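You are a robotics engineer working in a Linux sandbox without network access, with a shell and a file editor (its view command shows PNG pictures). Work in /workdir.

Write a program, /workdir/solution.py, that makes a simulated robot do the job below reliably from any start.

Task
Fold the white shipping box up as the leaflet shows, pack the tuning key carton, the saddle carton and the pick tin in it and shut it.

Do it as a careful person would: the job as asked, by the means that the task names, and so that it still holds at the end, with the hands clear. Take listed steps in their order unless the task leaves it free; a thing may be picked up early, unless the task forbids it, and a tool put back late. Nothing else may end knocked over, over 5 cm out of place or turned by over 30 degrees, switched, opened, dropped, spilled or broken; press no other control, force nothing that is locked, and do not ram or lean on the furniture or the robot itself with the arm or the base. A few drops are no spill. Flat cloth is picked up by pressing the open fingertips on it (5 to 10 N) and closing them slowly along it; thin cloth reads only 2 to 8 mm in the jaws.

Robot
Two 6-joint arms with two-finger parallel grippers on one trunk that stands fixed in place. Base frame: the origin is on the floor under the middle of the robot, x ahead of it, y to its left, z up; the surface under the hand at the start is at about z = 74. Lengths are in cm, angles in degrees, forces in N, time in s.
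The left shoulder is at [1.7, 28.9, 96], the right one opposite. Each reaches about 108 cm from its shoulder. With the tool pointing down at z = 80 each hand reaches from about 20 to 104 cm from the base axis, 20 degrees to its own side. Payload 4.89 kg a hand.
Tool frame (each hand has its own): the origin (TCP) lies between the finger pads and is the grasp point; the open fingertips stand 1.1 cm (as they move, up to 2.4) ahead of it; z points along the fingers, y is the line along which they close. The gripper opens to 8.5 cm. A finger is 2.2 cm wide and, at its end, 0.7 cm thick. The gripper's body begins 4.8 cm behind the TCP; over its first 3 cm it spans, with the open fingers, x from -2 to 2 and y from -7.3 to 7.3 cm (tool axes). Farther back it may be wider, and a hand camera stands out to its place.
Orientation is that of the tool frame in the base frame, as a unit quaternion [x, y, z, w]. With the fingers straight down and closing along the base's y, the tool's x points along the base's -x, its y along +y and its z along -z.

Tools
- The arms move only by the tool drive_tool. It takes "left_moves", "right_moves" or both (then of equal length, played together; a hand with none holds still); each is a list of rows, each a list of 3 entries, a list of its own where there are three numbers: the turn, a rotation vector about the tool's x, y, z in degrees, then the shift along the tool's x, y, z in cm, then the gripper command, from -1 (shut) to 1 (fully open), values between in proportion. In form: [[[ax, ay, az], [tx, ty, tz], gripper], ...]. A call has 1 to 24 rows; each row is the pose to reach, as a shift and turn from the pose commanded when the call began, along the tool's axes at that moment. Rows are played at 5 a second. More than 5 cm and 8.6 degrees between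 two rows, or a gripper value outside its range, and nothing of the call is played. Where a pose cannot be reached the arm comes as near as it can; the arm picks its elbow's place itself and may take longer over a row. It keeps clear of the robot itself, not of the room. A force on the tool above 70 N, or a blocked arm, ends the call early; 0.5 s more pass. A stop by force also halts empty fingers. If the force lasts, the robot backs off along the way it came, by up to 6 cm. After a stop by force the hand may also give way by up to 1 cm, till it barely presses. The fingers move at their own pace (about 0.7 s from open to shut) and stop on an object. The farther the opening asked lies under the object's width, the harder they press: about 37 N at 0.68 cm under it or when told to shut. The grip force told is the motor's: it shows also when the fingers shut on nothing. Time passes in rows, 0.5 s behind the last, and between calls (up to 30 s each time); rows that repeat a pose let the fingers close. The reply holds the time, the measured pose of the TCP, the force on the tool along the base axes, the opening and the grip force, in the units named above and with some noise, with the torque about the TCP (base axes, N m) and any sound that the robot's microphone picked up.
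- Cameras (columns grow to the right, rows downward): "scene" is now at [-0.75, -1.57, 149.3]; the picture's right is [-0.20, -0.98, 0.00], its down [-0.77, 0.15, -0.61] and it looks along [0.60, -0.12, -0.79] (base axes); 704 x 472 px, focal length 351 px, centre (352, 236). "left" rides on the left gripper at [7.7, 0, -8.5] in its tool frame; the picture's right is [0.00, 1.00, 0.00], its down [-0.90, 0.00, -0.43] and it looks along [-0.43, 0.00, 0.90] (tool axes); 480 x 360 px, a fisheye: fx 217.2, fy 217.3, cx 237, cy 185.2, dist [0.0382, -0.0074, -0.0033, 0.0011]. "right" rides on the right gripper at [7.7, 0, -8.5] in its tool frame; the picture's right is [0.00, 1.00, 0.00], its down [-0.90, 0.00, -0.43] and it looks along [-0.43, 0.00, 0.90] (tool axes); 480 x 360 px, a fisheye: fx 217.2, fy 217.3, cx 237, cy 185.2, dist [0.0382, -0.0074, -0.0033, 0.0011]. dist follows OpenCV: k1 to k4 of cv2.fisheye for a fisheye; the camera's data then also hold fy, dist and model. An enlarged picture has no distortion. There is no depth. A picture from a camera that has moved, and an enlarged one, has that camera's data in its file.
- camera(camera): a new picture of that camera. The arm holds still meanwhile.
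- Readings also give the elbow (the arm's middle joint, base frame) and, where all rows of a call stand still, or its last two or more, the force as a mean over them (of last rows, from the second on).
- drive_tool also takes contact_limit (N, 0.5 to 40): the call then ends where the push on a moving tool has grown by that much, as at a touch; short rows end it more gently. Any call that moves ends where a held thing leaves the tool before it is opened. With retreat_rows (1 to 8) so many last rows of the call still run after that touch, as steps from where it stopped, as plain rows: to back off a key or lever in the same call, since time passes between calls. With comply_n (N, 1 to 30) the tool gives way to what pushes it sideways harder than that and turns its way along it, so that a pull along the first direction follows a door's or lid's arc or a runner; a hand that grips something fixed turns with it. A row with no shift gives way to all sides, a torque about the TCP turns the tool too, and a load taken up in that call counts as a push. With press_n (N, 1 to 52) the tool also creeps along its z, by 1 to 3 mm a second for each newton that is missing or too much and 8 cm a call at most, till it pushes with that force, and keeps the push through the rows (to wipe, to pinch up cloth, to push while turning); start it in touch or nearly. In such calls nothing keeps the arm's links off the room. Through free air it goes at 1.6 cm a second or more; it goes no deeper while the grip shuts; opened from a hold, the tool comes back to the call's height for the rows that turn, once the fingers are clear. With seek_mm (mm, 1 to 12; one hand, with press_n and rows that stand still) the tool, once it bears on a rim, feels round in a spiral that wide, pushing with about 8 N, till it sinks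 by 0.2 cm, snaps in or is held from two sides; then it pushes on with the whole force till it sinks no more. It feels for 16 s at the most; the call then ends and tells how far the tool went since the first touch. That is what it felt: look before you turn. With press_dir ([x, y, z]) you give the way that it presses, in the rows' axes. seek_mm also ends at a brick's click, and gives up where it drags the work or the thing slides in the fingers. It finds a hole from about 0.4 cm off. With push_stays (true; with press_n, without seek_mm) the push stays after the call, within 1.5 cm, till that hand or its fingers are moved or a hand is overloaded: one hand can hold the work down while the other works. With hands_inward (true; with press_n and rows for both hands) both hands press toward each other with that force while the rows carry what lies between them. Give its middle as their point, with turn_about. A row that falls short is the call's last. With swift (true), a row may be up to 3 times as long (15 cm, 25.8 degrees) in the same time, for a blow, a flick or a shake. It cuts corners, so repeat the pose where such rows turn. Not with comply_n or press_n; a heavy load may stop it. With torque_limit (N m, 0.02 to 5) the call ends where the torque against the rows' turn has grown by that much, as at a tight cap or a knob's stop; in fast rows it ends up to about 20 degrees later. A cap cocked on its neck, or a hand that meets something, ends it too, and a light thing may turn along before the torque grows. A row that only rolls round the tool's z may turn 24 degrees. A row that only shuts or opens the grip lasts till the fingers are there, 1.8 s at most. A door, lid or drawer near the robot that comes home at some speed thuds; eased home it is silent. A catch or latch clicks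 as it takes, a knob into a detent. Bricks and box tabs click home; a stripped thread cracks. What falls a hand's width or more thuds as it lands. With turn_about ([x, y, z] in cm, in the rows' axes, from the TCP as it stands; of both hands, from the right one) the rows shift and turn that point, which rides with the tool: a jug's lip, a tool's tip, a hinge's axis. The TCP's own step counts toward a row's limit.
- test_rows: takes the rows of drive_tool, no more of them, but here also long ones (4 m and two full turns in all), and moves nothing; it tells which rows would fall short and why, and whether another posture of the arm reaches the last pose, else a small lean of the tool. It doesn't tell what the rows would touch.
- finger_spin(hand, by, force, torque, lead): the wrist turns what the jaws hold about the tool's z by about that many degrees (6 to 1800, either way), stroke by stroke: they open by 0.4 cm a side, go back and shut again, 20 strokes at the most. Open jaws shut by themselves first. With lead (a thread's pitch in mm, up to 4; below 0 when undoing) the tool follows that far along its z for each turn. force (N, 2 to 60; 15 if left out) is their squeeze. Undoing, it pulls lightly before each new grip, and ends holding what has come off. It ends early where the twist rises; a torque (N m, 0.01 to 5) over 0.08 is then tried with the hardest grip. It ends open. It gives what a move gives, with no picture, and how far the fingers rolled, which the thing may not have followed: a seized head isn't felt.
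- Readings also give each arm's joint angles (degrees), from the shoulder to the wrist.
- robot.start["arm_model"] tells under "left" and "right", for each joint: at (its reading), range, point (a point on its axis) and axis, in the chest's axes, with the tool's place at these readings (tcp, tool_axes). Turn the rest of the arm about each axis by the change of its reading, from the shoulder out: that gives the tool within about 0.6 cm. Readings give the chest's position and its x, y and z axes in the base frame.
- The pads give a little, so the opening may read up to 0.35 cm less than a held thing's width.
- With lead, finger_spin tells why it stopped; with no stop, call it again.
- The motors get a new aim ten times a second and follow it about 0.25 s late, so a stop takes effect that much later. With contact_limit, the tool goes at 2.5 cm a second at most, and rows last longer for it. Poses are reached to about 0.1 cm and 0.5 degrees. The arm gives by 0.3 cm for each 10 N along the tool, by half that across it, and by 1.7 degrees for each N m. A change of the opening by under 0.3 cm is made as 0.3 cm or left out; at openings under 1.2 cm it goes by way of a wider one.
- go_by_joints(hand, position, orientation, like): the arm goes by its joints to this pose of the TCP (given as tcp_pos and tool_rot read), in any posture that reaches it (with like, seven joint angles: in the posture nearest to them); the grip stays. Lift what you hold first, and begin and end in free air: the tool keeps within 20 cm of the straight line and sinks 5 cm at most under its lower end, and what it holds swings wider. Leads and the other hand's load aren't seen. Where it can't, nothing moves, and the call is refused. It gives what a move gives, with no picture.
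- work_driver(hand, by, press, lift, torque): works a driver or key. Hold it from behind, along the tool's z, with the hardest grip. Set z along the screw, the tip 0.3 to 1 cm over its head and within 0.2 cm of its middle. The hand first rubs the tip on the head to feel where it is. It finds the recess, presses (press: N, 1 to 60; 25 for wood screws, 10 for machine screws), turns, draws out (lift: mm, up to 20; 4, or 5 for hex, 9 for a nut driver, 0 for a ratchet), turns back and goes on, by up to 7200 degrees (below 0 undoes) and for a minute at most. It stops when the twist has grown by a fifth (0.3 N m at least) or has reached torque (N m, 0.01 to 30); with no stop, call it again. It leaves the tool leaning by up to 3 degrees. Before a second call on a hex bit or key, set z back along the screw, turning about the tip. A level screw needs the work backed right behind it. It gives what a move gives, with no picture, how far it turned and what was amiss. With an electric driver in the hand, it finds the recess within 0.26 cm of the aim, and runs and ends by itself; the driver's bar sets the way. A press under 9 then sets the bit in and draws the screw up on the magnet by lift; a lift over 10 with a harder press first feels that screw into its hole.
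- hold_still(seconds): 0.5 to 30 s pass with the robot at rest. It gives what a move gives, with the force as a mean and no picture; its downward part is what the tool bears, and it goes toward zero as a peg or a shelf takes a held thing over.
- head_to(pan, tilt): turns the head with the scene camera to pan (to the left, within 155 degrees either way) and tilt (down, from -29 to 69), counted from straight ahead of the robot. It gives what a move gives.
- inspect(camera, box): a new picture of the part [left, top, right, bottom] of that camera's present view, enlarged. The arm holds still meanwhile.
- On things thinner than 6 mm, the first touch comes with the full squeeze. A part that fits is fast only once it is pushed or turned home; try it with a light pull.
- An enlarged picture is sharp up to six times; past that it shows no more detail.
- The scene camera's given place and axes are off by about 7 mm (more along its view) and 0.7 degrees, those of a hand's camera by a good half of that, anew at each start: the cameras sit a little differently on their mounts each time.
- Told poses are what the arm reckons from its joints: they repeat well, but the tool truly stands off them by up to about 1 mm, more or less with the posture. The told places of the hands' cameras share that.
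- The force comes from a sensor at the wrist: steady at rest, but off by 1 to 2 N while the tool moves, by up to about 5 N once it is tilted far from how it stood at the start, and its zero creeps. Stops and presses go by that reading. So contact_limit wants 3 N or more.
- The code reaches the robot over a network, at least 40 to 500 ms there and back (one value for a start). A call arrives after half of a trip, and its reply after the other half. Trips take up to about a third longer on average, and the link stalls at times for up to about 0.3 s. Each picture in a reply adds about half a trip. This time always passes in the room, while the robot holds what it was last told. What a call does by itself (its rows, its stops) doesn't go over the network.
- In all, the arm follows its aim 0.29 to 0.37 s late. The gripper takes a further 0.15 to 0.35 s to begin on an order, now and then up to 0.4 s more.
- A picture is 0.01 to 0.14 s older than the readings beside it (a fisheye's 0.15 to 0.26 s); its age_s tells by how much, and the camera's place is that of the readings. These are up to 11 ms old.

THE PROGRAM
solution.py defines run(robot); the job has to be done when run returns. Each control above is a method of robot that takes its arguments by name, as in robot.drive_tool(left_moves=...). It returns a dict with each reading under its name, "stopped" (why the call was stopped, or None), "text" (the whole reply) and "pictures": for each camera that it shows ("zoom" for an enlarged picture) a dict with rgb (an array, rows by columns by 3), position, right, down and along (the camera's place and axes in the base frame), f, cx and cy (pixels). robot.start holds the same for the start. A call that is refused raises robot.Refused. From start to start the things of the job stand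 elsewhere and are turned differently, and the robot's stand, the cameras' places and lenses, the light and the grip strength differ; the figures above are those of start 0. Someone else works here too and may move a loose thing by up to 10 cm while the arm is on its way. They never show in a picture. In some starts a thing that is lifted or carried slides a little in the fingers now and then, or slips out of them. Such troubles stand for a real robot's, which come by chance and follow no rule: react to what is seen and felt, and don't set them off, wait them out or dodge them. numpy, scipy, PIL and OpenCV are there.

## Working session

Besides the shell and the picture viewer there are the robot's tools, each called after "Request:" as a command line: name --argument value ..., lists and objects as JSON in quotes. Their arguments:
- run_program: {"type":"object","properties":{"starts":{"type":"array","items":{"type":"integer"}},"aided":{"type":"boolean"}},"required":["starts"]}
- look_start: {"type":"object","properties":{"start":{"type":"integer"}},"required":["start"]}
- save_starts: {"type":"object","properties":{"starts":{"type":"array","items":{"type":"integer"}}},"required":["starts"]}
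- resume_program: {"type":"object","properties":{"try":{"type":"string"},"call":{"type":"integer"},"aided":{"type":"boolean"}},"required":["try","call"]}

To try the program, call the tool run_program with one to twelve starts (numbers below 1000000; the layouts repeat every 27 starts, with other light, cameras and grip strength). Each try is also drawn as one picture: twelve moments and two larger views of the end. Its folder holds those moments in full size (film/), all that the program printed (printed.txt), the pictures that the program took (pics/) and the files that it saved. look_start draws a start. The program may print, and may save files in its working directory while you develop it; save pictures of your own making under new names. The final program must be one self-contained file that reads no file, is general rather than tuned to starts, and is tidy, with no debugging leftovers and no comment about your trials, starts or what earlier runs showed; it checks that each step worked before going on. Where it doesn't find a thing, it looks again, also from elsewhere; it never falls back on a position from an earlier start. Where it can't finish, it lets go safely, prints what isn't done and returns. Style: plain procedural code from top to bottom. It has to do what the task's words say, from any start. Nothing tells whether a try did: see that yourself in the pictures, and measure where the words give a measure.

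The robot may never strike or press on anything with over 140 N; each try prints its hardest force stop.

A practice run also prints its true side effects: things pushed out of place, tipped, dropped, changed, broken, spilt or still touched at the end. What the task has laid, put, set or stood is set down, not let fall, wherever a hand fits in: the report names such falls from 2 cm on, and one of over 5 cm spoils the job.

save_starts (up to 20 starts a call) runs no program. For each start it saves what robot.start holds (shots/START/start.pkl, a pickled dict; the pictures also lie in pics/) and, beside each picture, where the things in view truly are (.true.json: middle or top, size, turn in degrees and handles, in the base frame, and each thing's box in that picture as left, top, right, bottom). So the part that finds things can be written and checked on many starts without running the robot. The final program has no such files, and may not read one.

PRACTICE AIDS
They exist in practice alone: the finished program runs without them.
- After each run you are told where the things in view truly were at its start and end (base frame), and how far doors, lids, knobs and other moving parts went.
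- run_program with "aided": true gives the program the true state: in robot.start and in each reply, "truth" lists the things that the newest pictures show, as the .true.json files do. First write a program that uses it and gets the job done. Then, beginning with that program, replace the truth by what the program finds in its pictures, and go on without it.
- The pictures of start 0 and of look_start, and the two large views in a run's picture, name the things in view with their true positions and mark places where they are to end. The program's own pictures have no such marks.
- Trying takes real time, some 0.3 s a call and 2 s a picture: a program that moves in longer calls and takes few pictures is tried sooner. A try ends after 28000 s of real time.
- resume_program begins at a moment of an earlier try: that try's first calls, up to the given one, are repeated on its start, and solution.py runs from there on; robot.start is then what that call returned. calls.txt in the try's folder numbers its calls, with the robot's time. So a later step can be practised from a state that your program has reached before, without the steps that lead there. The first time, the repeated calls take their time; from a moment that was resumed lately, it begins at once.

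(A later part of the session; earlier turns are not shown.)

```bash
cd /workdir && cat dev/p5_fold.py
```

```text
# ---------------------------------------------------------------- folding the tray

def persist(what, step, *arguments):
    """Repeat a step until its own check passes."""
    for _ in range(3):
        if step(*arguments):
            return
    raise Trouble(f"{what} did not work")


def hold_floor(hand, u, v, rotation, width, force):
    """Press the floor of the box down with the fingertips, and leave the hand pressing."""
    z = CARD + tip_reach(rotation, -UP)
    go(hand, at((u, v, z + 2), rotation, width), step=2)
    go(hand, at((u, v, z + 0.25), rotation, width), step=2)
    press(hand, force, push_stays=True)
    if abs(tip_now(hand)[2] - z) > 0.5:
        raise Trouble("the fingertips are not on the floor of the box")


def meet_edge(hand, edge, outward, camera, force):
    """Set one pad on the table beside a flat card edge and press it against the edge.

    Gives a function for poses with that pad so far outward and up from there.
    """
    rotation = lean(outward, 5, camera)
    finger = np.sign(rotation[:, 1] @ outward)

    def beside(out, up):
        return at(edge + out * outward + up * UP, rotation, 5, finger)

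    go(hand, beside(0.7, 8))
    go(hand, beside(0.7, 3), step=2)
    go(hand, beside(0.7, 0.45), step=1, contact_limit=6)
    go(hand, beside(0.7, -0.5), step=0.12, contact_limit=3)
    height = tip_now(hand, finger)[2] - 0.02
    if height > 0.25:
        raise Trouble("the finger did not get down to the table")
    go(hand, beside(0.1, height))
    press(hand, force, -outward, rows=7)
    edge = edge + outward * ((tip_now(hand, finger) - edge) @ outward) + height * UP
    return beside


def push_point(hinge, outward, length, rotation, angle, overlap):
    """Where shut fingertips stand to hold a panel, hinged on the table, at an angle from beneath."""
    finger = rotation[:, 2]
    slope = np.degrees(np.arctan2(-finger[2], -finger @ outward))
    along, across = outward * cos(angle) + UP * sin(angle), UP * cos(angle) - outward * sin(angle)
    if angle < slope:
        back = UP * cos(slope) - outward * sin(slope)
        point = hinge + length * along - CARD / 2 * across + overlap * finger - back * tip_reach(rotation, back)
    else:
        point = hinge + (length - overlap) * along - across * (CARD / 2 + tip_reach(rotation, across))
    return vec(*point[:2], max(point[2], tip_reach(rotation, -UP) + 0.08))


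def fold_side(sign):
    """Prise a side wall off the table and fold it far over, so that it springs back to upright."""
    outward, hinge = sign * U, vec(sign * 8.15, 0, CARD / 2)
    beside = meet_edge("right", 13.45 * outward, outward, V, 9)
    go("right", *[beside((5.1 - 0.004 * a) * cos(a) - 5.25, (5.1 - 0.004 * a) * sin(a))
                  for a in range(0, 43, 2)])
    go("right", beside(-0.7, 2.8), beside(-0.1, 2), beside(1, 2), step=0.5)

    def pushing(angle):
        rotation = lean(outward, np.interp(angle, [60, 130], [18, 30]), V)
        return at(push_point(hinge, outward, 5.3, rotation, angle, 1.4), rotation)

    rotation = lean(outward, 18, V)
    start = push_point(hinge, outward, 5.3, rotation, 15, 1.6)
    go("right", shifted("right", box_axes() @ (outward + 2 * UP)),
       at(start + 1.5 * outward + 4 * UP, rotation, 2), at(start + 1.5 * outward + UP, rotation), step=2)
    track(lying(ENDS), "left")
    go("right", at(start + 0.8 * outward, rotation),
       *[pushing(a) for a in np.linspace(15, 160, 20)], *[pushing(160)] * 3)
    wait(8)
    spring = reading("right", "contact_force")
    go("right", *[pushing(a) for a in np.linspace(160, 70, 8)], step=2)
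    rise("right", 16)
    track(lying(ENDS), "left", "right")
    S["note"] = np.linalg.norm(spring - reading("right", "contact_force"))
    return S["note"] > 1.2


def fold_sides():
    holding = lean(-V, 37, V)
    move({"left": [at((-2, -3, 13), holding)], "right": [at((12, 16, 14), lean(V, 0, V), 5)]})
    approach("left", (-2, 0, 9), holding, 0, lying(BLANK))
    for sign in (1, -1):
        hold_floor("left", -2 * sign, 0, holding, 0, 35)
        track(lying(ENDS), "left", "right")
        go("right", at((13 * sign, 12, 14), lean(V, 0, V), 5))
        persist("folding a side wall", fold_side, sign)
        go("right", at((14 * sign, 16, 14), lean(V, 0, V), 5))
        go("right", at((-12, 16, 14), lean(V, 0, V), 5))
        lift_off("left", 3)


def fold_ear(hand, u_sign, v_sign):
    """Sweep an ear round its upright crease, well past square."""
    straight, inward = v_sign * V, -u_sign * U
    hinge, rotation = vec(u_sign * 8.15, v_sign * 7.3, 0.8), lean(v_sign * V, 15, U)

    def pushing(angle, up=0):
        along = straight * cos(angle) + inward * sin(angle)
        across = inward * cos(angle) - straight * sin(angle)
        return at(hinge + 4.2 * along - across * (CARD / 2 + tip_reach(rotation, across)) + up * UP, rotation)

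    go(hand, pushing(-50, 7))
    go(hand, pushing(-50), step=2)
    go(hand, *[pushing(a) for a in np.linspace(-35, 145, 21)], *[pushing(145)] * 3)
    wait(3)
    spring = reading(hand, "contact_force")
    go(hand, *[pushing(a) for a in np.linspace(145, 40, 8)], pushing(40, 7), step=2)
    wait(0.5)
    S["note"] = np.linalg.norm(spring - reading(hand, "contact_force"))
    return S["note"] > 0.3


def fold_ears():
    go("right", at((-12, 14, 12), lean(V, 15, U)))
    hold_floor("left", 0, -4, lean(-V, 37, V), 1.5, 25)
    track(lying(ENDS), "left", "right")
    for u_sign in (-1, 1):
        persist("folding a back ear", fold_ear, "right", u_sign, 1)
    go("right", at((0, 24, 20), lean(V, 0, U)))
    lift_off("left", 9)
    go("left", at((0, -24, 20), lean(-V, 0, U), 1.5))
    go("left", at((-10, -14, 12), lean(-V, 15, U)))
    approach("right", (0, 3, 10), lean(V, 30, V), 1.5, lying(ENDS), "left")
    hold_floor("right", 0, 3, lean(V, 30, V), 1.5, 25)
    for u_sign in (-1, 1):
        track(lying(ENDS), "left")
        persist("folding a front ear", fold_ear, "left", u_sign, -1)


def fold_front():
    """Raise the front wall, roll the inner wall over the ears and pinch its tabs home."""
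    go("left", at((0, -17, 14), lean(-V, 5, U), 5))
    track(lying(ENDS), "left")
    beside = meet_edge("left", -18.75 * V, -V, U, 5)

    def lifting(angle, slack=0):
        return beside((5.5 + slack) * cos(angle) - 5.55, (5.5 + slack) * sin(angle))

    go("left", *[lifting(a) for a in np.linspace(0, 50, 18)], *[lifting(50)] * 5)
    go("left", lifting(40, 0.1), lifting(30, 0.4), lifting(25, 1.5), step=0.5)
    go("left", shifted("left", box_axes() @ (5 * UP - V)), step=2)
    track(walls_and_lid, "left", "scene")

    def inner_pad(out, up, tilt, width):
        rotation = lean(-V, tilt, U)
        return at((0, -7.65 - out, up), rotation, width, np.sign(rotation[:, 1] @ V))

    def rolling(angle):
        radius = np.interp(angle, [0, 90, 150], [3.6, 3.5, 4.4])
        tilt = np.interp(angle, [0, 60, 90, 150], [30, 25, 22, 0])
        along, across = vec(-sin(angle), cos(angle)), vec(-cos(angle), -sin(angle))
        finger, back = vec(sin(tilt), cos(tilt)), vec(-cos(tilt), sin(tilt))
        corner = max((0 * back, 0.3 * back, 0.72 * back + 0.6 * finger), key=lambda point: point @ across)
        out, up = (vec(-0.66 * sin(angle / 2), 5.47 + 0.66 * cos(angle / 2))
                   + radius * along - CARD / 2 * across - corner)
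        return inner_pad(out, up, tilt, 4.6 if angle < 85 else (0.25 - out) / cos(tilt))

    go("left", inner_pad(13, 6, 35, 0), inner_pad(13, 0.4, 35, 0), step=2)
    go("left", inner_pad(11, 0.4, 35, 0), inner_pad(10, 0.9, 35, 0),
       *[inner_pad(9.3 * cos(a), 9.3 * sin(a), 35, 0) for a in range(15, 50, 5)], step=0.5)
    go("left", *[inner_pad(9.2 * cos(a), 9.2 * sin(a), 33, np.interp(a, [50, 85], [0, 4.6]))
                 for a in range(50, 91, 5)], *[rolling(a) for a in range(30, 61, 6)])
    go("left", *[rolling(a) for a in np.linspace(60, 155, 23)])
    go("left", *[inner_pad(0.2 - width, 1.3, 0, width) for width in (2.4, 2, 1.6, 1.2, 0.8, 0.8, 0.8)])
    go("left", *[inner_pad(-0.33, 1.3, 0, 0)] * 4)
    if reading("left", "width") > 1.2:
        go("left", *[inner_pad(-0.33, up, 0, 0) for up in (1.5, 1.7, 1.9, 1.9, 1.6, 1.3, 1.3)])
    home = 0.7 < reading("left", "width") <= 1.2
    go("left", *[inner_pad(-1.6, 1.5, 0, 2.6)] * 3, inner_pad(-1.6, 10, 0, 2.6), step=2)
    return home


def walls_and_lid(picture):
    walls = tray(picture)
    return np.concatenate([walls[walls[:, 0, 1] > -7.5], LID])


def tray_and_lid(picture):
    return np.concatenate([tray(picture), LID])


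# ---------------------------------------------------------------- folding the lid

def rising(angle):
    """The direction toward the lid, raised by an angle about the creases that run along u."""
    return vec(0, cos(angle), sin(angle))


def lid_hinge(wall):
    return vec(0, 7.65, CARD / 2) + 5.3 * rising(wall)


def flap_hinge(wall, lid):
    return lid_hinge(wall) + 14.3 * rising(wall + lid)


def on_flap(wall, lid, slope, width, out=0.0):
    """The pose that pinches the flap, which points at slope from the table."""
    return at(flap_hinge(wall, lid) + (1.4 + out) * rising(slope), lean(V, 90 - slope, U), width)


def card_pinched(hand):
    return 0.15 < reading(hand, "width") < 0.6


def grip_front_wall():
    rotation = lean(-V, 0, U)
    approach("left", (0, -7.32, 10), rotation, 3, tray_and_lid, "right")
    go("left", at((0, -7.32, 2.5), rotation, 3), step=1, contact_limit=5)
    go("left", *[at((0, -7.32, 2.5), rotation, 0.6)] * 4)
    if 0.8 < reading("left", "width") < 1.3:
        return True
    go("left", *[shifted("left", 0, 3)] * 3, shifted("left", 8 * UP, 3), step=2)
    return False


def slide_tray(place):
    """Slide the tray, held by its front wall, to a place on the table."""
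    position, rotation, width = S["left"]
    point, rotation = in_box(position), box_axes().T @ rotation
    S["box"] = vec(*place)
    go("left", (placed(point, place), box_axes() @ rotation, width), step=1, turn=3)


def raise_lid():
    """Prise the flap up, pinch it and swing the lid and the back wall up by it."""
    approach("right", (0, 28, 12), lean(V, 5, U), 5, tray_and_lid, "left")
    beside = meet_edge("right", 31.75 * V, V, U, 8)

    def lifting(angle, slack=0):
        radius = 4.35 - 0.015 * min(angle, 20) + slack
        return beside(radius * cos(angle) - 4.45, radius * sin(angle))

    def scooping(angle):
        return beside(4.45 * cos(angle) + 0.15 * sin(angle) - 4.3, 0.12 + 4.45 * (sin(angle) - sin(15)))

    go("right", *[lifting(a) for a in np.linspace(0, 40, 18)], *[lifting(40)] * 5)
    go("right", lifting(32, 0.3), lifting(25, 0.7), lifting(20, 1.8), step=0.5)
    go("right", beside(1.1, 0.12), beside(0.3, 0.12), *[scooping(a) for a in np.linspace(15, 88, 18)], step=0.5)
    go("right", beside(-4, 1.6), *[on_flap(0, 0, 90, 0)] * 5, step=0.5)
    if not card_pinched("right"):
        go("right", *[on_flap(0, 0, 90, 5)] * 3, on_flap(0, 0, 90, 5, 8), step=2)
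        return False
    go("right", *[on_flap(a, min(a, 10), np.interp(a, [0, 90], [90, 82]), 0) for a in np.linspace(0, 90, 20)])
    wait(5)
    go("right", *[on_flap(a, 5, np.interp(a, [50, 90], [52, 82]), 0) for a in np.linspace(90, 50, 10)],
       *[on_flap(50, 5, 52, 0)] * 8)
    held = card_pinched("right")
    go("right", *[on_flap(50, 5, 52, 6)] * 3, on_flap(50, 5, 52, 6, 6), step=2)
    S["wall"] = 43.0
    if not held:
        raise Trouble("the flap slipped while the lid was raised")
    return True


def lid_work_place():
    """A place for the tray, with a clear way to it, where the right hand reaches both wings."""
    places = place_grid(np.arange(53, 57.0), np.arange(-24, -9.0), [185])
    corners = outline([(0, -9), (9, -9), (9, 9)], spacing=1.5)[:, 0]
    way = np.linspace(S["box"], places, 8)[1:]
    clear = room("clear", placed(corners, way)).min(axis=(0, 2))
    return places[np.argmax(np.minimum(clear, 3) - 0.1 * np.linalg.norm(places[:, :2] - (54, -17), axis=1))]


def fold_wing(sign):
    """Pinch a wing of the raised lid and roll it far over, so that it springs back to square."""
    along, normal = rising(S["wall"]), rising(S["wall"] + 90)
    hinge = lid_hinge(S["wall"]) + sign * 7.7 * U + 10.7 * along

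    def holding(angle, width, out=0):
        wing = sign * cos(angle) * U + sin(angle) * normal
        z = -cos(40) * along - sin(40) * wing
        x = sign * (cos(40) * wing - sin(40) * along)
        return at(hinge + 3.2 * wing - out * z, np.column_stack([x, np.cross(z, x), z]), width)

    go("right", holding(0, 6, 7))
    go("right", holding(0, 6), step=2)
    go("right", *[holding(0, 0)] * 5)
    if not card_pinched("right"):
        go("right", *[holding(0, 6)] * 3, holding(0, 6, 7), step=2)
        return False
    go("right", *[holding(a, 0) for a in np.linspace(0, 153, 23)])
    wait(8)
    held = card_pinched("right")
    go("right", *[holding(a, 0) for a in np.linspace(153, 92, 10)])
    go("right", *[holding(92, 2)] * 3, holding(92, 2, 7), step=2)
    if not held:
        raise Trouble("a wing slipped while it was folded")
    return True


def fold_flap():
    """Fold the flap only just past square: the spring left in it keeps the box shut."""
    rest = S["wall"]

    def holding(angle, width, out=0):
        wall = np.interp(angle, [60, 100], [rest, 32])
        return on_flap(wall, 0, wall + angle, width, 1 + out)

    go("right", holding(0, 6, 6))
    go("right", holding(0, 6), step=2)
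    go("right", *[holding(0, 0)] * 5)
    if not card_pinched("right"):
        go("right", *[holding(0, 6)] * 3, holding(0, 6, 6), step=2)
        return False
    go("right", *[holding(a, 0) for a in np.linspace(0, 100, 16)])
    wait(5)
    held = card_pinched("right")
    go("right", *[holding(a, 0) for a in np.linspace(100, 60, 8)], *[holding(60, 0)] * 10)
    go("right", *[holding(60, 2)] * 3, holding(60, 2, 5), step=2)
    if not held:
        raise Trouble("the flap slipped while it was folded")
    return True


def fold_lid():
    lift_off("right", 9)
    go("right", at((0, 22, 14), lean(V, 5, U), 5))
    persist("gripping the front wall", grip_front_wall)
    slide_tray((*placed(-4 * V, S["box"])[:2], S["box"][2]))
    persist("raising the lid", raise_lid)
    x, y, _ = lid_work_place()
    for sign, yaw in ((1, 192), (-1, 178)):
        slide_tray((x, y, yaw))
        track(tray, "left", "scene")
        persist("folding a wing", fold_wing, sign)
        S["wall"] = 40.0
    persist("folding the flap", fold_flap)
    go("left", *[shifted("left", 0, 3)] * 3, shifted("left", 10 * UP, 3), step=2)
```

```bash
cd /workdir && cat dev/p6_pack.py dev/p7_run.py dev/hook.py dev/build.sh
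```

```text
# ---------------------------------------------------------------- packing

# size: along the pads, between the pads, height. colour: the channel that
# stands out, and by how much. slot: (u, v, turn) in the box, chosen so that the
# fingers clear the walls and the items before, and the wings and flap go in.
ITEMS = {
    "pick tin": dict(size=(5.2, 5.2, 1.9), round=True, colour=(1, 1.12), slot=(-4.2, -0.6, -21)),
    "tuning key carton": dict(size=(8, 4.5, 2.4), round=False, colour=(0, 1.85), slot=(2.8, -1.1, 0)),
    "saddle carton": dict(size=(4, 6, 2), round=False, colour=(2, 1.12), slot=(0.7, 3.8, 90)),
}
COMPASS = np.array([cos(np.arange(0, 360, 10)), sin(np.arange(0, 360, 10))])
GRIP_HEIGHT = 0.7


def item_points(item):
    """Points round the top and the bottom of an item, from the middle of its bottom."""
    ring = COMPASS.T if item["round"] else np.array([(x, y) for x in (-1, -0.5, 0, 0.5, 1) for y in (-1, 0, 1)])
    return np.array([(x / 2, y / 2, z) for x, y in ring for z in (0, 1)]) * item["size"]


def fit_item(picture, item, points_at, guesses):
    """Fit points_at(parameters) to each patch of the item's colour: [(miss in cm, parameters)]."""
    index, ratio = item["colour"]
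    rgb = cv2.GaussianBlur(picture["rgb"], (0, 0), 0.6)
    mask = rgb[..., index] > ratio * np.delete(rgb, index, axis=2).max(2) + 4
    contours, _ = cv2.findContours(cv2.morphologyEx(mask.astype(np.uint8), cv2.MORPH_CLOSE, np.ones((3, 3), np.uint8)),
                                   cv2.RETR_EXTERNAL, cv2.CHAIN_APPROX_SIMPLE)
    fits = []
    for contour in contours:
        if cv2.contourArea(cv2.convexHull(contour)) < 40:
            continue
        extent = (contour[:, 0] @ COMPASS).max(0) + 0.4
        for guess in guesses:
            result = least_squares(lambda values: (project(picture, points_at(values)) @ COMPASS).max(0) - extent,
                                   guess, max_nfev=25)
            distance = np.linalg.norm(points_at(result.x).mean(0) - picture["position"])
            fits.append((np.sqrt(np.mean(result.fun ** 2)) * distance / picture["f"], result.x))
    return sorted(fits, key=lambda fit: fit[0])


def see_item(item, camera, base=0.0):
    """The place of an item that lies flat, base cm over the table, or None if the camera does not show it."""
    picture, points = take(camera), item_points(item) + base * UP
    middle = picture["position"] + picture["along"] * (TABLE - picture["position"][2]) / picture["along"][2]
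    guesses = [vec(*middle[:2], yaw) for yaw in ((0,) if item["round"] else (0, 60, 120))]
    for miss, place in fit_item(picture, item, lambda place: placed(points, place), guesses):
        if miss < 0.3 and room("on table", place) > 0 and place[1] > -42:
            return place
    return None


def find_item(name):
    """Look for an item with the head, then with the left hand from over several parts of the table."""
    place = see_item(ITEMS[name], "scene")
    for x, y in ((45, 5), (70, 10), (70, -15), (45, -15), (80, 20)):
        if place is None:
            rise("left", 25)
            go("left", (vec(x, y, TABLE + 28), pointing_down(0), 8.5))
            wait(0.5)
            place = see_item(ITEMS[name], "left")
    if place is None:
        raise Trouble(f"the {name} is not to be seen")
    return place


def gripping(item, place, height, width, tilt):
    """The left hand's pose at an item: the fingertips this high, the hand leaning toward its camera."""
    yaw = 0 if item["round"] else wrapped(place[2] + 15, 180) - 15
    rotation = pointing_down(yaw) @ turn_about(V, -tilt)
    return vec(*place[:2], TABLE + height) - rotation[:, 2] * tip_length(item["size"][1]), rotation, width


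def pick_up(item, place, tilt=0):
    """Grip an item gently, after two closer looks at it, and lift it. Gives where it lay, or None."""
    width = item["size"][1]
    wide = min(width + 2.5, 8.5)
    rise("left", 14)
    for height, limit in ((11, 5), (6.5, 1.5)):
        go("left", gripping(item, place, height, wide, tilt))
        wait(0.5)
        seen = see_item(item, "left")
        if seen is None or np.linalg.norm(seen[:2] - place[:2]) > limit:
            return None
        place = vec(*seen[:2], place[2] + wrapped(seen[2] - place[2], 180))
    go("left", gripping(item, place, 4, wide, tilt), step=2)
    if go("left", gripping(item, place, GRIP_HEIGHT, wide, tilt), step=1, contact_limit=4):
        go("left", *[gripping(item, place, GRIP_HEIGHT, width - 0.35, tilt)] * 4)
        if reading("left", "gripper_force") > 5 and go("left", shifted("left", 8 * UP), step=2):
            return place
    go("left", *[shifted("left", 0, wide)] * 3, shifted("left", 8 * UP, wide), step=2)
    return None


def set_down(item, pose_at):
    """Lower the held item by pose_at(height) until it touches, then open a little and lift the hand."""
    go("left", pose_at(0.4), step=0.5, contact_limit=4) and go("left", pose_at(-0.6), step=0.12, contact_limit=3)
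    loose = item["size"][1] + 0.7
    go("left", *[shifted("left", 0, loose)] * 4, shifted("left", 9 * UP, loose), step=1.5)


def out_of_reach(place):
    """Whether the left hand cannot stand upright over this place."""
    return np.hypot(place[..., 0], place[..., 1] - 44.7) > 95


def fetch(item, place):
    """Take a far item with the hand leaning back, and set it down on a free spot within reach."""
    along, across, height = item["size"]
    if abs(wrapped(place[2] + 20, 180)) > 45 + 4 * (along - across):
        item, place = dict(item, size=(across, along, height)), place + (0, 0, 90)
    place = pick_up(item, place, 25)
    if place is None:
        return
    spots = place_grid(np.arange(40, 85.0), np.arange(-20, 25.0), [place[2]])
    free = np.minimum(room("clear", spots), np.linalg.norm(spots[:, :2] - S["box"][:2], axis=1) - 15)
    spot = spots[np.argmax(np.minimum(free, 7) - 0.05 * np.linalg.norm(spots - place, axis=1)
                           - 10 * out_of_reach(spots + (4, 0, 0)))]

    def over_spot(height):
        return gripping(item, spot, GRIP_HEIGHT + height, S["left"][2], 25)

    go("left", over_spot(8), over_spot(2.5), step=3)
    set_down(item, over_spot)


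def seat_in_hand(item):
    """How the item sits between the pads: its bottom's middle and its axes in the tool frame, or None."""
    def seat(values):
        axes = turn_about(V, values[2]) @ np.diag([1.0, -1, -1])
        middle = vec(values[0], 0, values[1] + tip_length(item["size"][1]) + GRIP_HEIGHT - item["size"][2] / 2)
        return middle - axes[:, 2] * item["size"][2] / 2, axes

    def points_at(values):
        bottom, axes = seat(values)
        return position + (bottom + item_points(item) @ axes.T) @ rotation.T

    wait(0.5)
    position, rotation = measured("left")
    fits = fit_item(take("left"), item, points_at, [np.zeros(3)])
    S["note"] = fits[:1]
    if fits and fits[0][0] < 0.3 and np.all(np.abs(fits[0][1]) < (3, 2, 45)):
        return seat(fits[0][1])
    return None


def over_slot(item, seat, height):
    """The left hand's pose that holds the item level, this high over its place on the box floor."""
    u, v, turn = item["slot"]
    rotation = box_axes() @ turn_about(UP, turn) @ seat[1].T
    return placed(vec(u, v, CARD + height), S["box"]) - rotation @ seat[0], rotation, S["left"][2]


def is_packed(item):
    """Whether the left camera shows the item flat on the floor of the box, clear of the walls."""
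    wait(0.5)
    place = see_item(item, "left", CARD)
    if place is None:
        return False
    corners = np.array([in_box(point) for point in placed(item_points(item), place)])
    return bool(np.all(np.abs(corners[:, :2] - (0, 0.4)) < (7.4, 6.7)))


def pack(name):
    """Pick an item up, carry it over the box and set it down in its place."""
    item, place = ITEMS[name], find_item(name)
    if out_of_reach(place):
        fetch(item, place)
        place = find_item(name)
    if out_of_reach(place) or pick_up(item, place) is None:
        return False
    seat = seat_in_hand(item)
    seat = seat and go("left", over_slot(item, seat, 7.5), step=3) and seat_in_hand(item)
    if seat:
        track(tray, "left", "scene")
        seat = go("left", over_slot(item, seat, 7), over_slot(item, seat, 3), step=2) and seat_in_hand(item)
    if seat:
        go("left", over_slot(item, seat, 2.8), step=1, contact_limit=4)
        set_down(item, lambda height: over_slot(item, seat, height))
    rise("left", 14)
    go("left", at((-2, 0, 17), lean(V, 0, U), 8.5))
    track(tray, "left")
    return is_packed(item)


# ---------------------------------------------------------------- shutting

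def on_lid(lid):
    """Shut fingertips on the outside of the lid, with the back wall upright."""
    rotation, across = lean(V, 45, U), rising(180 + lid)
    return at(lid_hinge(90) + 7.3 * rising(90 + lid) - across * (CARD / 2 + tip_reach(rotation, across)), rotation)


def straddling(lid):
    """The open hand with one finger behind the back wall and the other on the lid."""
    rear, width = vec(0, 7.85, 3.9), 8.4
    for tilt in np.arange(60, 0, -0.1):
        front = rear + width * rising(180 - tilt)
        if min((front + out * rising(180 - tilt) + up * rising(90 - tilt) - lid_hinge(90)) @ rising(lid)
               for out, up in ((0, 0), (0.3, 0), (0.72, 0.6))) < CARD / 2:
            break
    return at((rear + front) / 2, lean(V, tilt, U), width)


def shut_lid():
    """Bring the lid over with the right hand while the left steadies the tray and tucks the flap in."""
    approach("left", (0, -7.4, 10), lean(-V, 40, U), 0, tray, "scene")
    go("left", at((0, -7.3, 6.2), lean(-V, 40, U)), step=2)
    press("left", 12, push_stays=True)
    rotation = lean(V, 45, U)
    swing = [push_point(vec(0, 7.65, CARD / 2), V, 19.6, rotation, a, 2) for a in np.linspace(24, 88, 18)]
    go("right", at(swing[0] + (0, 6, 16), rotation), at(swing[0] + (0, 5, 3), rotation))
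    go("right", *[at(point, rotation) for point in swing])
    go("right", *[on_lid(a) for a in np.linspace(0, 35, 8)], straddling(45), step=1)

    rotation = lean(-V, 50, U)
    resync("left")
    go("left", shifted("left", 2 * UP), at((0, -10, 7.5), rotation), step=1)
    resync("left")
    go("left", at((0, -9.5, 3.5), rotation), at((0, -8.1, 3.5), rotation), step=1)
    go("right", *[straddling(a) for a in np.linspace(45, 66, 12)], contact_limit=8)
    go("left", at((0, -12, 4.5), rotation), at((0, -12, 9), rotation), step=1)
    track(tray, "left", "scene")

    def tucking(flap):
        across = rising(246 + flap)
        return at(flap_hinge(90, 66) + 3.3 * rising(156 + flap)
                  - across * (CARD / 2 + tip_reach(rotation, across)), rotation)

    go("left", *[tucking(a) for a in np.linspace(45, 98, 14)])
    angles = np.linspace(66, 81, 12)
    move({"right": [straddling(a) for a in angles],
          "left": [at((0, np.interp(a, [66, 72, 76, 81], [-6.35, -6.6, -6.75, -7.1]),
                       np.interp(a, [66, 74], [8.1, 6.6])), rotation) for a in angles]}, contact_limit=10)
    go("left", at((0, -12, 10), rotation), step=1)
    go("right", *[straddling(a) for a in np.linspace(81, 91, 10)], contact_limit=15)
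    wait(10)
    back = box_axes() @ V / 2
    go("right", shifted("right", back + UP), shifted("right", back + 14 * UP), step=1)
    return is_shut()


def is_shut():
    wait(3)
    for camera in HANDS + ("scene",):
        take(camera)
    return True


# ---------------------------------------------------------------- the job

def survey():
    move({hand: [shifted(hand, UP * max(0, 100 - S[hand][0][2])), (vec(*PARKED[hand]), pointing_down(0), 8.5)]
          for hand in HANDS})
    calibrate_cameras()
    map_table(take("scene"))


def fold_tray():
    fold_sides()
    fold_ears()
    persist("folding the front wall", fold_front)


def pack_items():
    park("right")
    for name in ITEMS:
        persist(f"packing the {name}", pack, name)


def shut_box():
    persist("shutting the lid", shut_lid)


def let_go():
    """Open both hands and lift them clear."""
    for hand in HANDS:
        try:
            resync(hand)
            width = min(float(reading(hand, "width")) + 1.5, 8.5)
            go(hand, *[shifted(hand, 0, width)] * 3)
            lift_off(hand, 4)
            rise(hand, 24)
        except (Trouble, S["robot"].Refused) as trouble:
            print(f"The {hand} hand could not be lifted clear: {trouble}.")


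def run(robot):
    S.clear()
    S.update(robot=robot, reply=robot.start)
    for hand in HANDS:
        S[hand] = (*measured(hand), float(reading(hand, "width")))
    steps = [("find the box", survey), ("move it to free room", drag_blank), ("fold the tray", fold_tray),
             ("fold the lid", fold_lid), ("pack the items", pack_items), ("shut the box", shut_box)]
    try:
        while steps:
            steps[0][1]()
            steps.pop(0)
        print("The box is folded, packed and shut.")
    except (Trouble, robot.Refused) as trouble:
        print(f"Stopped: {trouble}. Not done: {', '.join(name for name, _ in steps)}.")
    let_go()


# ======== DEV HOOK ========
np.set_printoptions(precision=2,suppress=True,linewidth=220)
T={}
def _note(r):
    for t in r.get('truth',[]): T[t['name'].replace('white shipping box','').strip() or 'box']=dict(t,time=r.get('time_s',getattr(S.get('robot'),'t',0)))
class _Robot:
    def __init__(s,r): s.r=r;s.start=r.start;s.Refused=r.Refused;s.n=0;s.t=0;_note(r.start)
    def __getattr__(s,n):
        def f(**k):
            r=getattr(s.r,n)(**k);s.n+=1;_note(r);s.t=r.get('time_s',s.t)
            x=[l for l in r['text'].split('\n') if 'heard' in l.lower() or 'short' in l.lower()]
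            if x or (r['stopped'] and not('contact_limit' in k and 'as was asked' in r['stopped'] and s.quiet())): print(f'    [{s.n}] {(r["stopped"] or "")[:90]}',*[l[:100] for l in x],s.where())
            return r
        return f
    def where(s):
        import traceback
        return '>'.join(f'{f.name}:{f.lineno}' for f in traceback.extract_stack() if 'solution' in f.filename and f.name[0]!='_' and f.name not in('move','go','run','persist','f','where'))
    def quiet(s): return 'meet_edge' in s.where()
def _tb(): return vec(*T['box']['centre'][:2],T['box']['yaw']) if 'box' in T else None
def _angles(*names): return ' '.join(f"{k}={t['now']:.0f}" for k,t in T.items() if 'now' in t and abs(t['now'])>.8 and any(n in k for n in names) and t['time']>S['robot'].t-1.5)
_track=track
def track(edges,*c):
    m=_track(edges,*c)
    e=wrapped(S['box']-_tb()) if T else ''
    if m>.4 or (T and (np.abs(e)>(.15,.15,.8)).any()) or VERBOSE: print(f"  [{S['robot'].n}] track {c} {S['box']} moved {m:.2f} err {e} sup {S.get('sup',0):.0f}",S['robot'].where().split('>')[-2:-1])
    return m
_fit_box=fit_box
def fit_box(*a):
    p,q=_fit_box(*a);S['sup']=q;return p,q
_persist=persist
def persist(what,step,*a):
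    def _step(*a):
        S.pop('note',None);ok=step(*a);names={'side':['side'],'ear':['ear'],'front wall':['wall','side'],'lid':['lid','back wall'],'wing':['lid','back wall'],'flap':['lid','back wall']}
        n=[x for k,v in names.items() if k in what for x in v]
        if T and n: S['robot'].camera(camera='scene')
        print(f"[{S['robot'].n}] t={S['robot'].t:.0f} {what}{a}: {ok} {S.get('note','')}",_angles(*n))
        if T and 'packing' in what: t=T[a[0]];print('    in box',in_box(vec(*t['centre'])),wrapped(t['yaw']-S['box'][2],180),t['tilt'])
        return ok
    _persist(what,_step,*a)
_cal=calibrate_cameras
def calibrate_cameras():
    _cal();print(f"[{S['robot'].n}] calibrated",S['box'],wrapped(S['box']-_tb()) if T else '',*S['fix'].values())
_plan=plan_drag
def plan_drag(g):
    r=_plan(g);print(f"  [{S['robot'].n}] drag from {S['box']} to {g} m={work_margin(g):.1f}: {r[0]} {r[1]}");return r
_see=see_item
def see_item(item,c,base=0.):
    p=_see(item,c,base);n=[k for k in ITEMS if ITEMS[k] is item][0]
    print(f"  [{S['robot'].n}] see {n} {c} {p}",*([p[:2]-T[n]['centre'][:2],round(wrapped(p[2]-T[n]['yaw'],90),1)] if T and p is not None and n in T else []));return p
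_seat=seat_in_hand
def seat_in_hand(item):
    r=_seat(item);print(f"  [{S['robot'].n}] seat {S.pop('note',None)} w={reading('left','width')} f={reading('left','gripper_force')}");return r
_run=run
VERBOSE=False
def run(robot): _run(_Robot(robot))
#!/bin/sh
# build.sh [extra dev files] -> solution.py
cd /workdir; cat dev/p1_base.py dev/p2_move.py dev/p3_vision.py dev/p4_plan.py dev/p5_fold.py dev/p6_pack.py dev/p7_run.py "$@" > solution.py
```

```bash
cd /workdir && ls runs/038_start1 runs/038_start1/pics | head -150 | tr '\n' ' ' && echo && cat runs/038_start1/printed.txt | tail -60 && cat dev/util.py dev/tile.py
```

```text
runs/038_start1: calls.txt film film.png pics printed.txt solution.py  runs/038_start1/pics: 000_left.json 000_left.png 000_right.json 000_right.png 000_scene.json 000_scene.png 003_scene.json 003_scene.png 004_scene.json 004_scene.png 007_left.json 007_left.png 011_left.json 011_left.png 015_left.json 015_left.png 019_left.json 019_left.png 025_right.json 025_right.png 029_right.json 029_right.png 033_right.json 033_right.png 037_right.json 037_right.png 040_scene.json 040_scene.png 041_scene.json 041_scene.png 045_left.json 045_left.png 053_left.json 053_left.png 054_scene.json 054_scene.png 060_right.json 060_right.png 069_right.json 069_right.png 070_scene.json 070_scene.png 073_right.json 073_right.png 082_right.json 082_right.png 083_scene.json 083_scene.png 088_left.json 088_left.png 093_left.json 093_left.png 095_right.json 095_right.png 109_left.json 109_left.png 110_left.json 110_left.png 111_right.json 111_right.png 112_scene.json 112_scene.png 119_left.json 119_left.png 120_right.json 120_right.png 121_left.json 121_left.png 122_right.json 122_right.png 123_scene.json 123_scene.png 124_scene.json 124_scene.png 133_left.json 133_left.png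 134_right.json 134_right.png 148_left.json 148_left.png 149_left.json 149_left.png 150_right.json 150_right.png 151_scene.json 151_scene.png 158_left.json 158_left.png 159_right.json 159_right.png 160_left.json 160_left.png 161_right.json 161_right.png 162_scene.json 162_scene.png 163_scene.json 163_scene.png 173_left.json 173_left.png 174_right.json 174_right.png 182_scene.json 182_scene.png 190_scene.json 190_scene.png 197_right.json 197_right.png 199_left.json 199_left.png 204_left.json 204_left.png 212_scene.json 212_scene.png 214_left.json 214_left.png 222_scene.json 222_scene.png 225_left.json 225_left.png 237_left.json 237_left.png 238_scene.json 238_scene.png 248_scene.json 248_scene.png 253_left.json 253_left.png 254_right.json 254_right.png 257_scene.json 257_scene.png 261_right.json 261_right.png 262_left.json 262_left.png 279_scene.json 279_scene.png 282_left.json 282_left.png 283_scene.json 
[33] calibrated [ 58.83  -9.66 172.31] [0.03 0.04 0.31] [ 0.45 -0.48 -0.2   0.05  0.17  0.36] [ 0.03  0.24  0.3  -0.02  0.27  0.06] [-0.51  0.33 -0.18 -0.35 -0.17  0.48]
  [34] drag from [ 58.83  -9.66 172.31] to [ 56. -15. 154.] m=2.0: -16.0 [4.33 2.5 ]
  [45] track ('left', 'scene') [ 61.25  -7.48 167.72] moved 0.81 err [-0.05  0.02 -0.28] sup 182 ['drag_blank:583']
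  [45] drag from [ 61.25  -7.48 167.72] to [ 56. -15. 154.] m=2.0: 29.5 [-13.28  -3.56]
  [58] track ('right', 'scene') [ 57.49 -11.88 156.89] moved 3.34 err [-0.01  0.02 -0.11] sup 207 ['drag_blank:583']
  [58] drag from [ 57.49 -11.88 156.89] to [ 56. -15. 154.] m=2.0: 29.5 [-2.65 -2.65]
  [69] track ('right', 'scene') [ 56.03 -14.41 155.48] moved 0.64 err [ 0.03 -0.01  0.48] sup 205 ['drag_blank:583']
[105] t=162 folding a side wall(1,): True 9.798469268207151 right side=90
[140] t=219 folding a side wall(-1,): True 10.290772565750347 right side=90 left side=90
[157] t=251 folding a back ear('right', -1, 1): True 0.8831760866327847 right front ear=-27 left front ear=-26 left back ear=85
[164] t=268 folding a back ear('right', 1, 1): True 0.7280109889280517 right back ear=85 right front ear=-27 left front ear=-26 left back ear=85
    [166] stopped in row 4 (left hand): the held thing left the tool; the commanded pose is now the  fold_tray:1186>fold_ears:715>lift_off:224
[184] t=306 folding a front ear('left', -1, -1): True 1.2041594578792296 right back ear=85 right front ear=-27 left front ear=84 left back ear=85
[193] t=325 folding a front ear('left', 1, -1): True 1.2569805089976536 right back ear=85 right front ear=84 left front ear=84 left back ear=85
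    [212] stopped in row 23 (left hand): the held thing left the tool; the commanded pose is now the fold_tray:1187>fold_front:758
[217] t=376 folding the front wall(): True  inner wall=101 wall top=78 front wall=90 right side=90 left side=90
    [218] stopped in row 4 (right hand): the held thing left the tool; the commanded pose is now the fold_lid:912>lift_off:224
  [223] track ('left', 'right') [ 56.48 -14.59 157.22] moved 0.25 err [-0.32  0.21  1.22] sup 41 ['approach:415']
[226] t=392 gripping the front wall(): True  inner wall=101 wall top=79 front wall=90 right side=90 left side=90
    [240]  heard: click, click fold_lid:916>raise_lid:834
[246] t=440 raising the lid(): True  lid flap=1
Stopped: the box is not to be seen. Not done: fold the lid, pack the items, shut the box.
import json,numpy as np,cv2
def loadpic(path):
    p=json.load(open(path.replace('.png','.json')))
    p={k:(np.array(v) if isinstance(v,list) else v) for k,v in p.items()}
    p['rgb']=cv2.imread(path)[...,::-1].copy()
    return p
def project(p,X):
    d=np.asarray(X,float)-p['position']
    x,y,z=d@p['right'],d@p['down'],d@p['along']
    if p.get('model')=='fisheye':
        r=np.hypot(x,y)+1e-9; th=np.arctan2(r,z); k=p['dist']
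        t=th*(1+k[0]*th**2+k[1]*th**4+k[2]*th**6+k[3]*th**8)
        return np.stack([p['cx']+p['f']*t*x/r,p['cy']+p['fy']*t*y/r],-1)
    return np.stack([p['cx']+p['f']*x/z,p['cy']+p.get('fy',p['f'])*y/z],-1)
def rectify(p,c,yaw,ur,vr,z,s=20):
    a=np.radians(yaw);U=np.array([np.cos(a),np.sin(a),0]);V=np.array([-np.sin(a),np.cos(a),0])
    us=np.arange(ur[0],ur[1],1/s);vs=np.arange(vr[1],vr[0],-1/s)
    X=np.array([c[0],c[1],z])+us[None,:,None]*U+vs[:,None,None]*V
    m=project(p,X).astype(np.float32)
    return cv2.remap(p['rgb'],m[...,0],m[...,1],cv2.INTER_CUBIC)
import sys,glob,cv2,numpy as np,os
# tile.py runprefix cols name name ... (names = prefixes of pictures, or film/NN)
run=glob.glob('/workdir/runs/'+sys.argv[1])[0];cols=int(sys.argv[2]);ims=[]
for n in sys.argv[3:]:
    for f in sorted(glob.glob(f"{run}/{n if '/' in n else 'pics/'+n}*.png")):
        im=cv2.imread(f);s=360/im.shape[0];im=cv2.resize(im,None,fx=s,fy=s,interpolation=cv2.INTER_AREA);c=np.zeros((360,540,3),np.uint8);c[:,:min(540,im.shape[1])]=im[:,:540]
        cv2.putText(c,os.path.basename(f)[:-4],(5,22),0,.7,(0,255,255),2);ims.append(c)
while len(ims)%cols: ims.append(np.zeros_like(ims[0]))
cv2.imwrite('/tmp/a.png',np.vstack([np.hstack(ims[i:i+cols]) for i in range(0,len(ims),cols)]));print(len(ims))
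```

```bash
cd /workdir && cat runs/038_start20/printed.txt | tail -90; ls runs/038_start20/pics | tr '\n' ' '
```

```text
[33] calibrated [ 64.38 -13.25  82.79] [-0.02 -0.15 -0.21] [ 0.01 -0.07  0.19  0.19  0.08 -0.18] [-0.57  0.06  0.33 -0.04 -0.12  0.11] [-0.01  0.24 -0.45 -0.3   0.12  0.17]
  [34] drag from [ 64.38 -13.25  82.79] to [ 50. -10. 158.] m=3.0: 22.0 [ -0.  -22.5]
  [37] track ('right',) [ 64.32 -13.27  82.81] moved 0.06 err [-0.08 -0.17 -0.19] sup 64 ['drag_blank:571']
  [45] track ('right', 'scene') [ 62.55 -20.84 108.  ] moved 3.81 err [-0.05 -0.14  0.  ] sup 152 ['drag_blank:583']
  [45] drag from [ 62.55 -20.84 108.  ] to [ 50. -10. 158.] m=3.0: -16.0 [-2.91 10.87]
  [56] track ('right', 'scene') [ 61.78 -13.69 122.33] moved 0.49 err [-0.02 -0.09  0.33] sup 146 ['drag_blank:583']
  [56] drag from [ 61.78 -13.69 122.33] to [ 50. -10. 158.] m=3.0: -16.0 [-23.82  13.75]
  [67] track ('right', 'scene') [ 48.85  -5.48 155.87] moved 2.94 err [-0.05 -0.08 -0.13] sup 156 ['drag_blank:583']
  [71] track ('left',) [ 48.82  -5.68 155.87] moved 0.21 err [-0.08 -0.28 -0.13] sup 43 ['approach:415']
  [102] track ('left', 'right') [ 49.54  -5.75 156.23] moved 0.45 err [ 0.04 -0.05  0.23] sup 25 ['fold_side:668']
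[103] t=158 folding a side wall(1,): True 11.152578177264662 right side=90
[138] t=212 folding a side wall(-1,): True 11.298672488394377 left side=89 right side=90
[155] t=244 folding a back ear('right', -1, 1): True 1.208304597359457 left back ear=84 left front ear=-23 right front ear=-24
[162] t=262 folding a back ear('right', 1, 1): True 1.3114877048604001 left back ear=84 left front ear=-23 right back ear=84 right front ear=-24
  [175] track ('left',) [ 49.46  -5.58 156.63] moved 0.06 err [ 0.16 -0.08 -0.37] sup 23 ['fold_ears:721']
[182] t=296 folding a front ear('left', -1, -1): True 1.208304597359457 left back ear=84 left front ear=85 right back ear=84 right front ear=-24
[191] t=314 folding a front ear('left', 1, -1): True 1.5132745950421556 left back ear=84 left front ear=85 right back ear=84 right front ear=85
    [210] stopped in row 23 (left hand): the held thing left the tool; the commanded pose is now the fold_tray:1187>fold_front:758
[215] t=361 folding the front wall(): True  left side=90 front wall=90 wall top=77 right side=90 inner wall=102
  [221] track ('left', 'right') [ 49.18  -5.57 157.23] moved 0.27 err [-0.22  0.03  0.23] sup 31 ['approach:415']
[224] t=376 gripping the front wall(): True  left side=90 front wall=90 wall top=77 right side=90 inner wall=103
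[244] t=421 raising the lid(): True  lid flap=1
  [248] track ('left', 'scene') [ 54.21 -16.89 191.57] moved 0.22 err [ 0.21 -0.09 -0.43] sup 9 ['fold_lid:920']
[256] t=452 folding a wing(1,): True  right lid wing=90 lid flap=-6
  [260] track ('left', 'scene') [ 54.06 -16.99 178.46] moved 0.17 err [ 0.16 -0.09 -0.54] sup 9 ['fold_lid:920']
[268] t=481 folding a wing(-1,): True  left lid wing=90 lid flap=-6
[276] t=504 folding the flap(): True  left lid wing=90 right lid wing=90 lid flap=56
  [279] see pick tin scene [86.11 12.88 20.43] [ 0.11 -0.22] -5.6
  [282] see pick tin left [86.17 13.05  5.34] [ 0.17 -0.05] -20.7
  [285] see pick tin left [86.13 13.05  5.14] [ 0.13 -0.05] -20.9
  [291] seat [(np.float64(0.07362477951436641), array([-0.24,  0.28,  5.33]))] w=5.12 f=17.2
  [294] seat [(np.float64(0.08076573822527242), array([-0.33,  0.37,  4.96]))] w=5.12 f=17.6
  [297] track ('left', 'scene') [ 54.08 -17.02 178.42] moved 0.04 err [ 0.18 -0.12  0.42] sup 10 ['pack:1100']
  [300] seat [(np.float64(0.07786401300698187), array([-0.32,  0.31,  4.75]))] w=5.12 f=17.7
    [303] stopped in row 8 (left hand): the force on the tool changed by as much as was asked; the c pack_items:1193>pack:1104>set_down:1022
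  [308] track ('left',) [ 53.69 -17.01 178.26] moved 0.40 err [-0.21 -0.11  0.26] sup 0 ['pack:1107']
  [310] see pick tin left [ 57.98 -16.4   53.66] [ 0.08 -0.1 ] -40.3
[310] t=545 packing the pick tin('pick tin',): True  
    in box [-4.18 -0.84  1.3 ] -84.25564973352496 0
  [311] see tuning key carton scene None
  [315] see tuning key carton left [ 69.21   9.37 160.78] [ 0.11 -0.13] 0.8
  [318] see tuning key carton left [ 69.23   9.42 -19.83] [ 0.13 -0.08] 0.2
  [321] see tuning key carton left [ 69.27   9.43 -19.9 ] [ 0.17 -0.07] 0.1
  [327] seat [(np.float64(0.0718816815262472), array([-0.18,  0.6 ,  0.6 ]))] w=4.44 f=11.4
  [330] seat [(np.float64(0.07475876061731063), array([-0.23,  0.65, -0.22]))] w=4.44 f=11.7
  [336] track ('left', 'scene') [ 54.01 -17.07 177.62] moved 0.27 err [ 0.11 -0.17 -0.38] sup 13 ['pack:1100']
  [339] seat [(np.float64(0.04553219121371776), array([-0.28,  0.64,  0.27]))] w=4.44 f=11.1
    [342] stopped in row 9 (left hand): the force on the tool changed by as much as was asked; the c pack_items:1193>pack:1104>set_down:1022
  [347] track ('left',) [ 53.68 -17.01 178.18] moved 0.29 err [-0.22 -0.11  0.18] sup 1 ['pack:1107']
  [349] see tuning key carton left [ 50.87 -15.77 176.73] [ 0.07 -0.07] -1.3
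[349] t=587 packing the tuning key carton('tuning key carton',): True  
    in box [ 2.92 -1.22  1.5 ] -0.18174860588626984 0
  [350] see saddle carton scene None
  [354] see saddle carton left None
  [357] see saddle carton left None
  [360] see saddle carton left None
  [363] see saddle carton left None
  [366] see saddle carton left None
Stopped: the saddle carton is not to be seen. Not done: pack the items, shut the box.
000_left.json 000_left.png 000_right.json 000_right.png 000_scene.json 000_scene.png 003_scene.json 003_scene.png 004_scene.json 004_scene.png 007_left.json 007_left.png 011_left.json 011_left.png 015_left.json 015_left.png 019_left.json 019_left.png 025_right.json 025_right.png 029_right.json 029_right.png 033_right.json 033_right.png 037_right.json 037_right.png 040_scene.json 040_scene.png 041_scene.json 041_scene.png 045_right.json 045_right.png 053_right.json 053_right.png 054_scene.json 054_scene.png 057_right.json 057_right.png 066_right.json 066_right.png 067_scene.json 067_scene.png 070_right.json 070_right.png 079_right.json 079_right.png 080_scene.json 080_scene.png 085_left.json 085_left.png 090_left.json 090_left.png 091_right.json 091_right.png 106_left.json 106_left.png 107_left.json 107_left.png 108_right.json 108_right.png 109_scene.json 109_scene.png 116_left.json 116_left.png 117_right.json 117_right.png 118_left.json 118_left.png 119_right.json 119_right.png 120_scene.json 120_scene.png 121_scene.json 121_scene.png 130_left.json 130_left.png 131_right.json 131_right.png 145_left.json 145_left.png 146_left.json 146_left.png 147_right.json 147_right.png 148_scene.json 148_scene.png 155_left.json 155_left.png 156_right.json 156_right.png 157_left.json 157_left.png 158_right.json 158_right.png 159_scene.json 159_scene.png 160_scene.json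 160_scene.png 170_left.json 170_left.png 171_right.json 171_right.png 179_scene.json 179_scene.png 187_scene.json 187_scene.png 194_right.json 194_right.png 195_left.json 195_left.png 201_left.json 201_left.png 209_scene.json 209_scene.png 211_left.json 211_left.png 219_scene.json 219_scene.png 222_left.json 222_left.png 234_left.json 234_left.png 235_scene.json 235_scene.png 245_scene.json 245_scene.png 250_left.json 250_left.png 251_right.json 251_right.png 254_scene.json 254_scene.png 258_right.json 258_right.png 259_left.json 259_left.png 276_scene.json 276_scene.png 279_left.json 279_left.png 280_scene.json 280_scene.png 289_scene.json 289_scene.png 292_left.json 292_left.png 293_scene.json 293_scene.png 302_scene.json 302_scene.png 310_scene.json 310_scene.png 313_scene.json 313_scene.png 316_left.json 316_left.png 319_left.json 319_left.png 325_left.json 325_left.png 328_left.json 328_left.png 330_left.json 330_left.png 331_scene.json 331_scene.png 334_left.json 334_left.png 342_left.json 342_left.png 344_left.json 344_left.png 345_scene.json 345_scene.png 349_left.json 349_left.png 352_left.json 352_left.png 355_left.json 355_left.png 361_left.json 361_left.png 364_left.json 364_left.png 366_left.json 366_left.png 367_scene.json 367_scene.png 368_left.json 368_left.png 369_right.json 369_right.png 370_scene.json 370_scene.png 373_left.json 373_left.png 381_left.json 381_left.png 383_left.json 383_left.png 384_scene.json 384_scene.png 388_left.json 388_left.png 391_left.json 391_left.png 394_left.json 394_left.png 397_left.json 397_left.png 400_left.json 400_left.png 
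```

```bash
cd /workdir && python3 dev/tile.py 038_start20 3 279 280 293 330 331 342 367 368 369 381 384 388 && cp /tmp/a.png /tmp/b.png; python3 dev/tile.py 038_start20 3 391 394 397 400 250 251 258 259 276
```

```text
12
9
```

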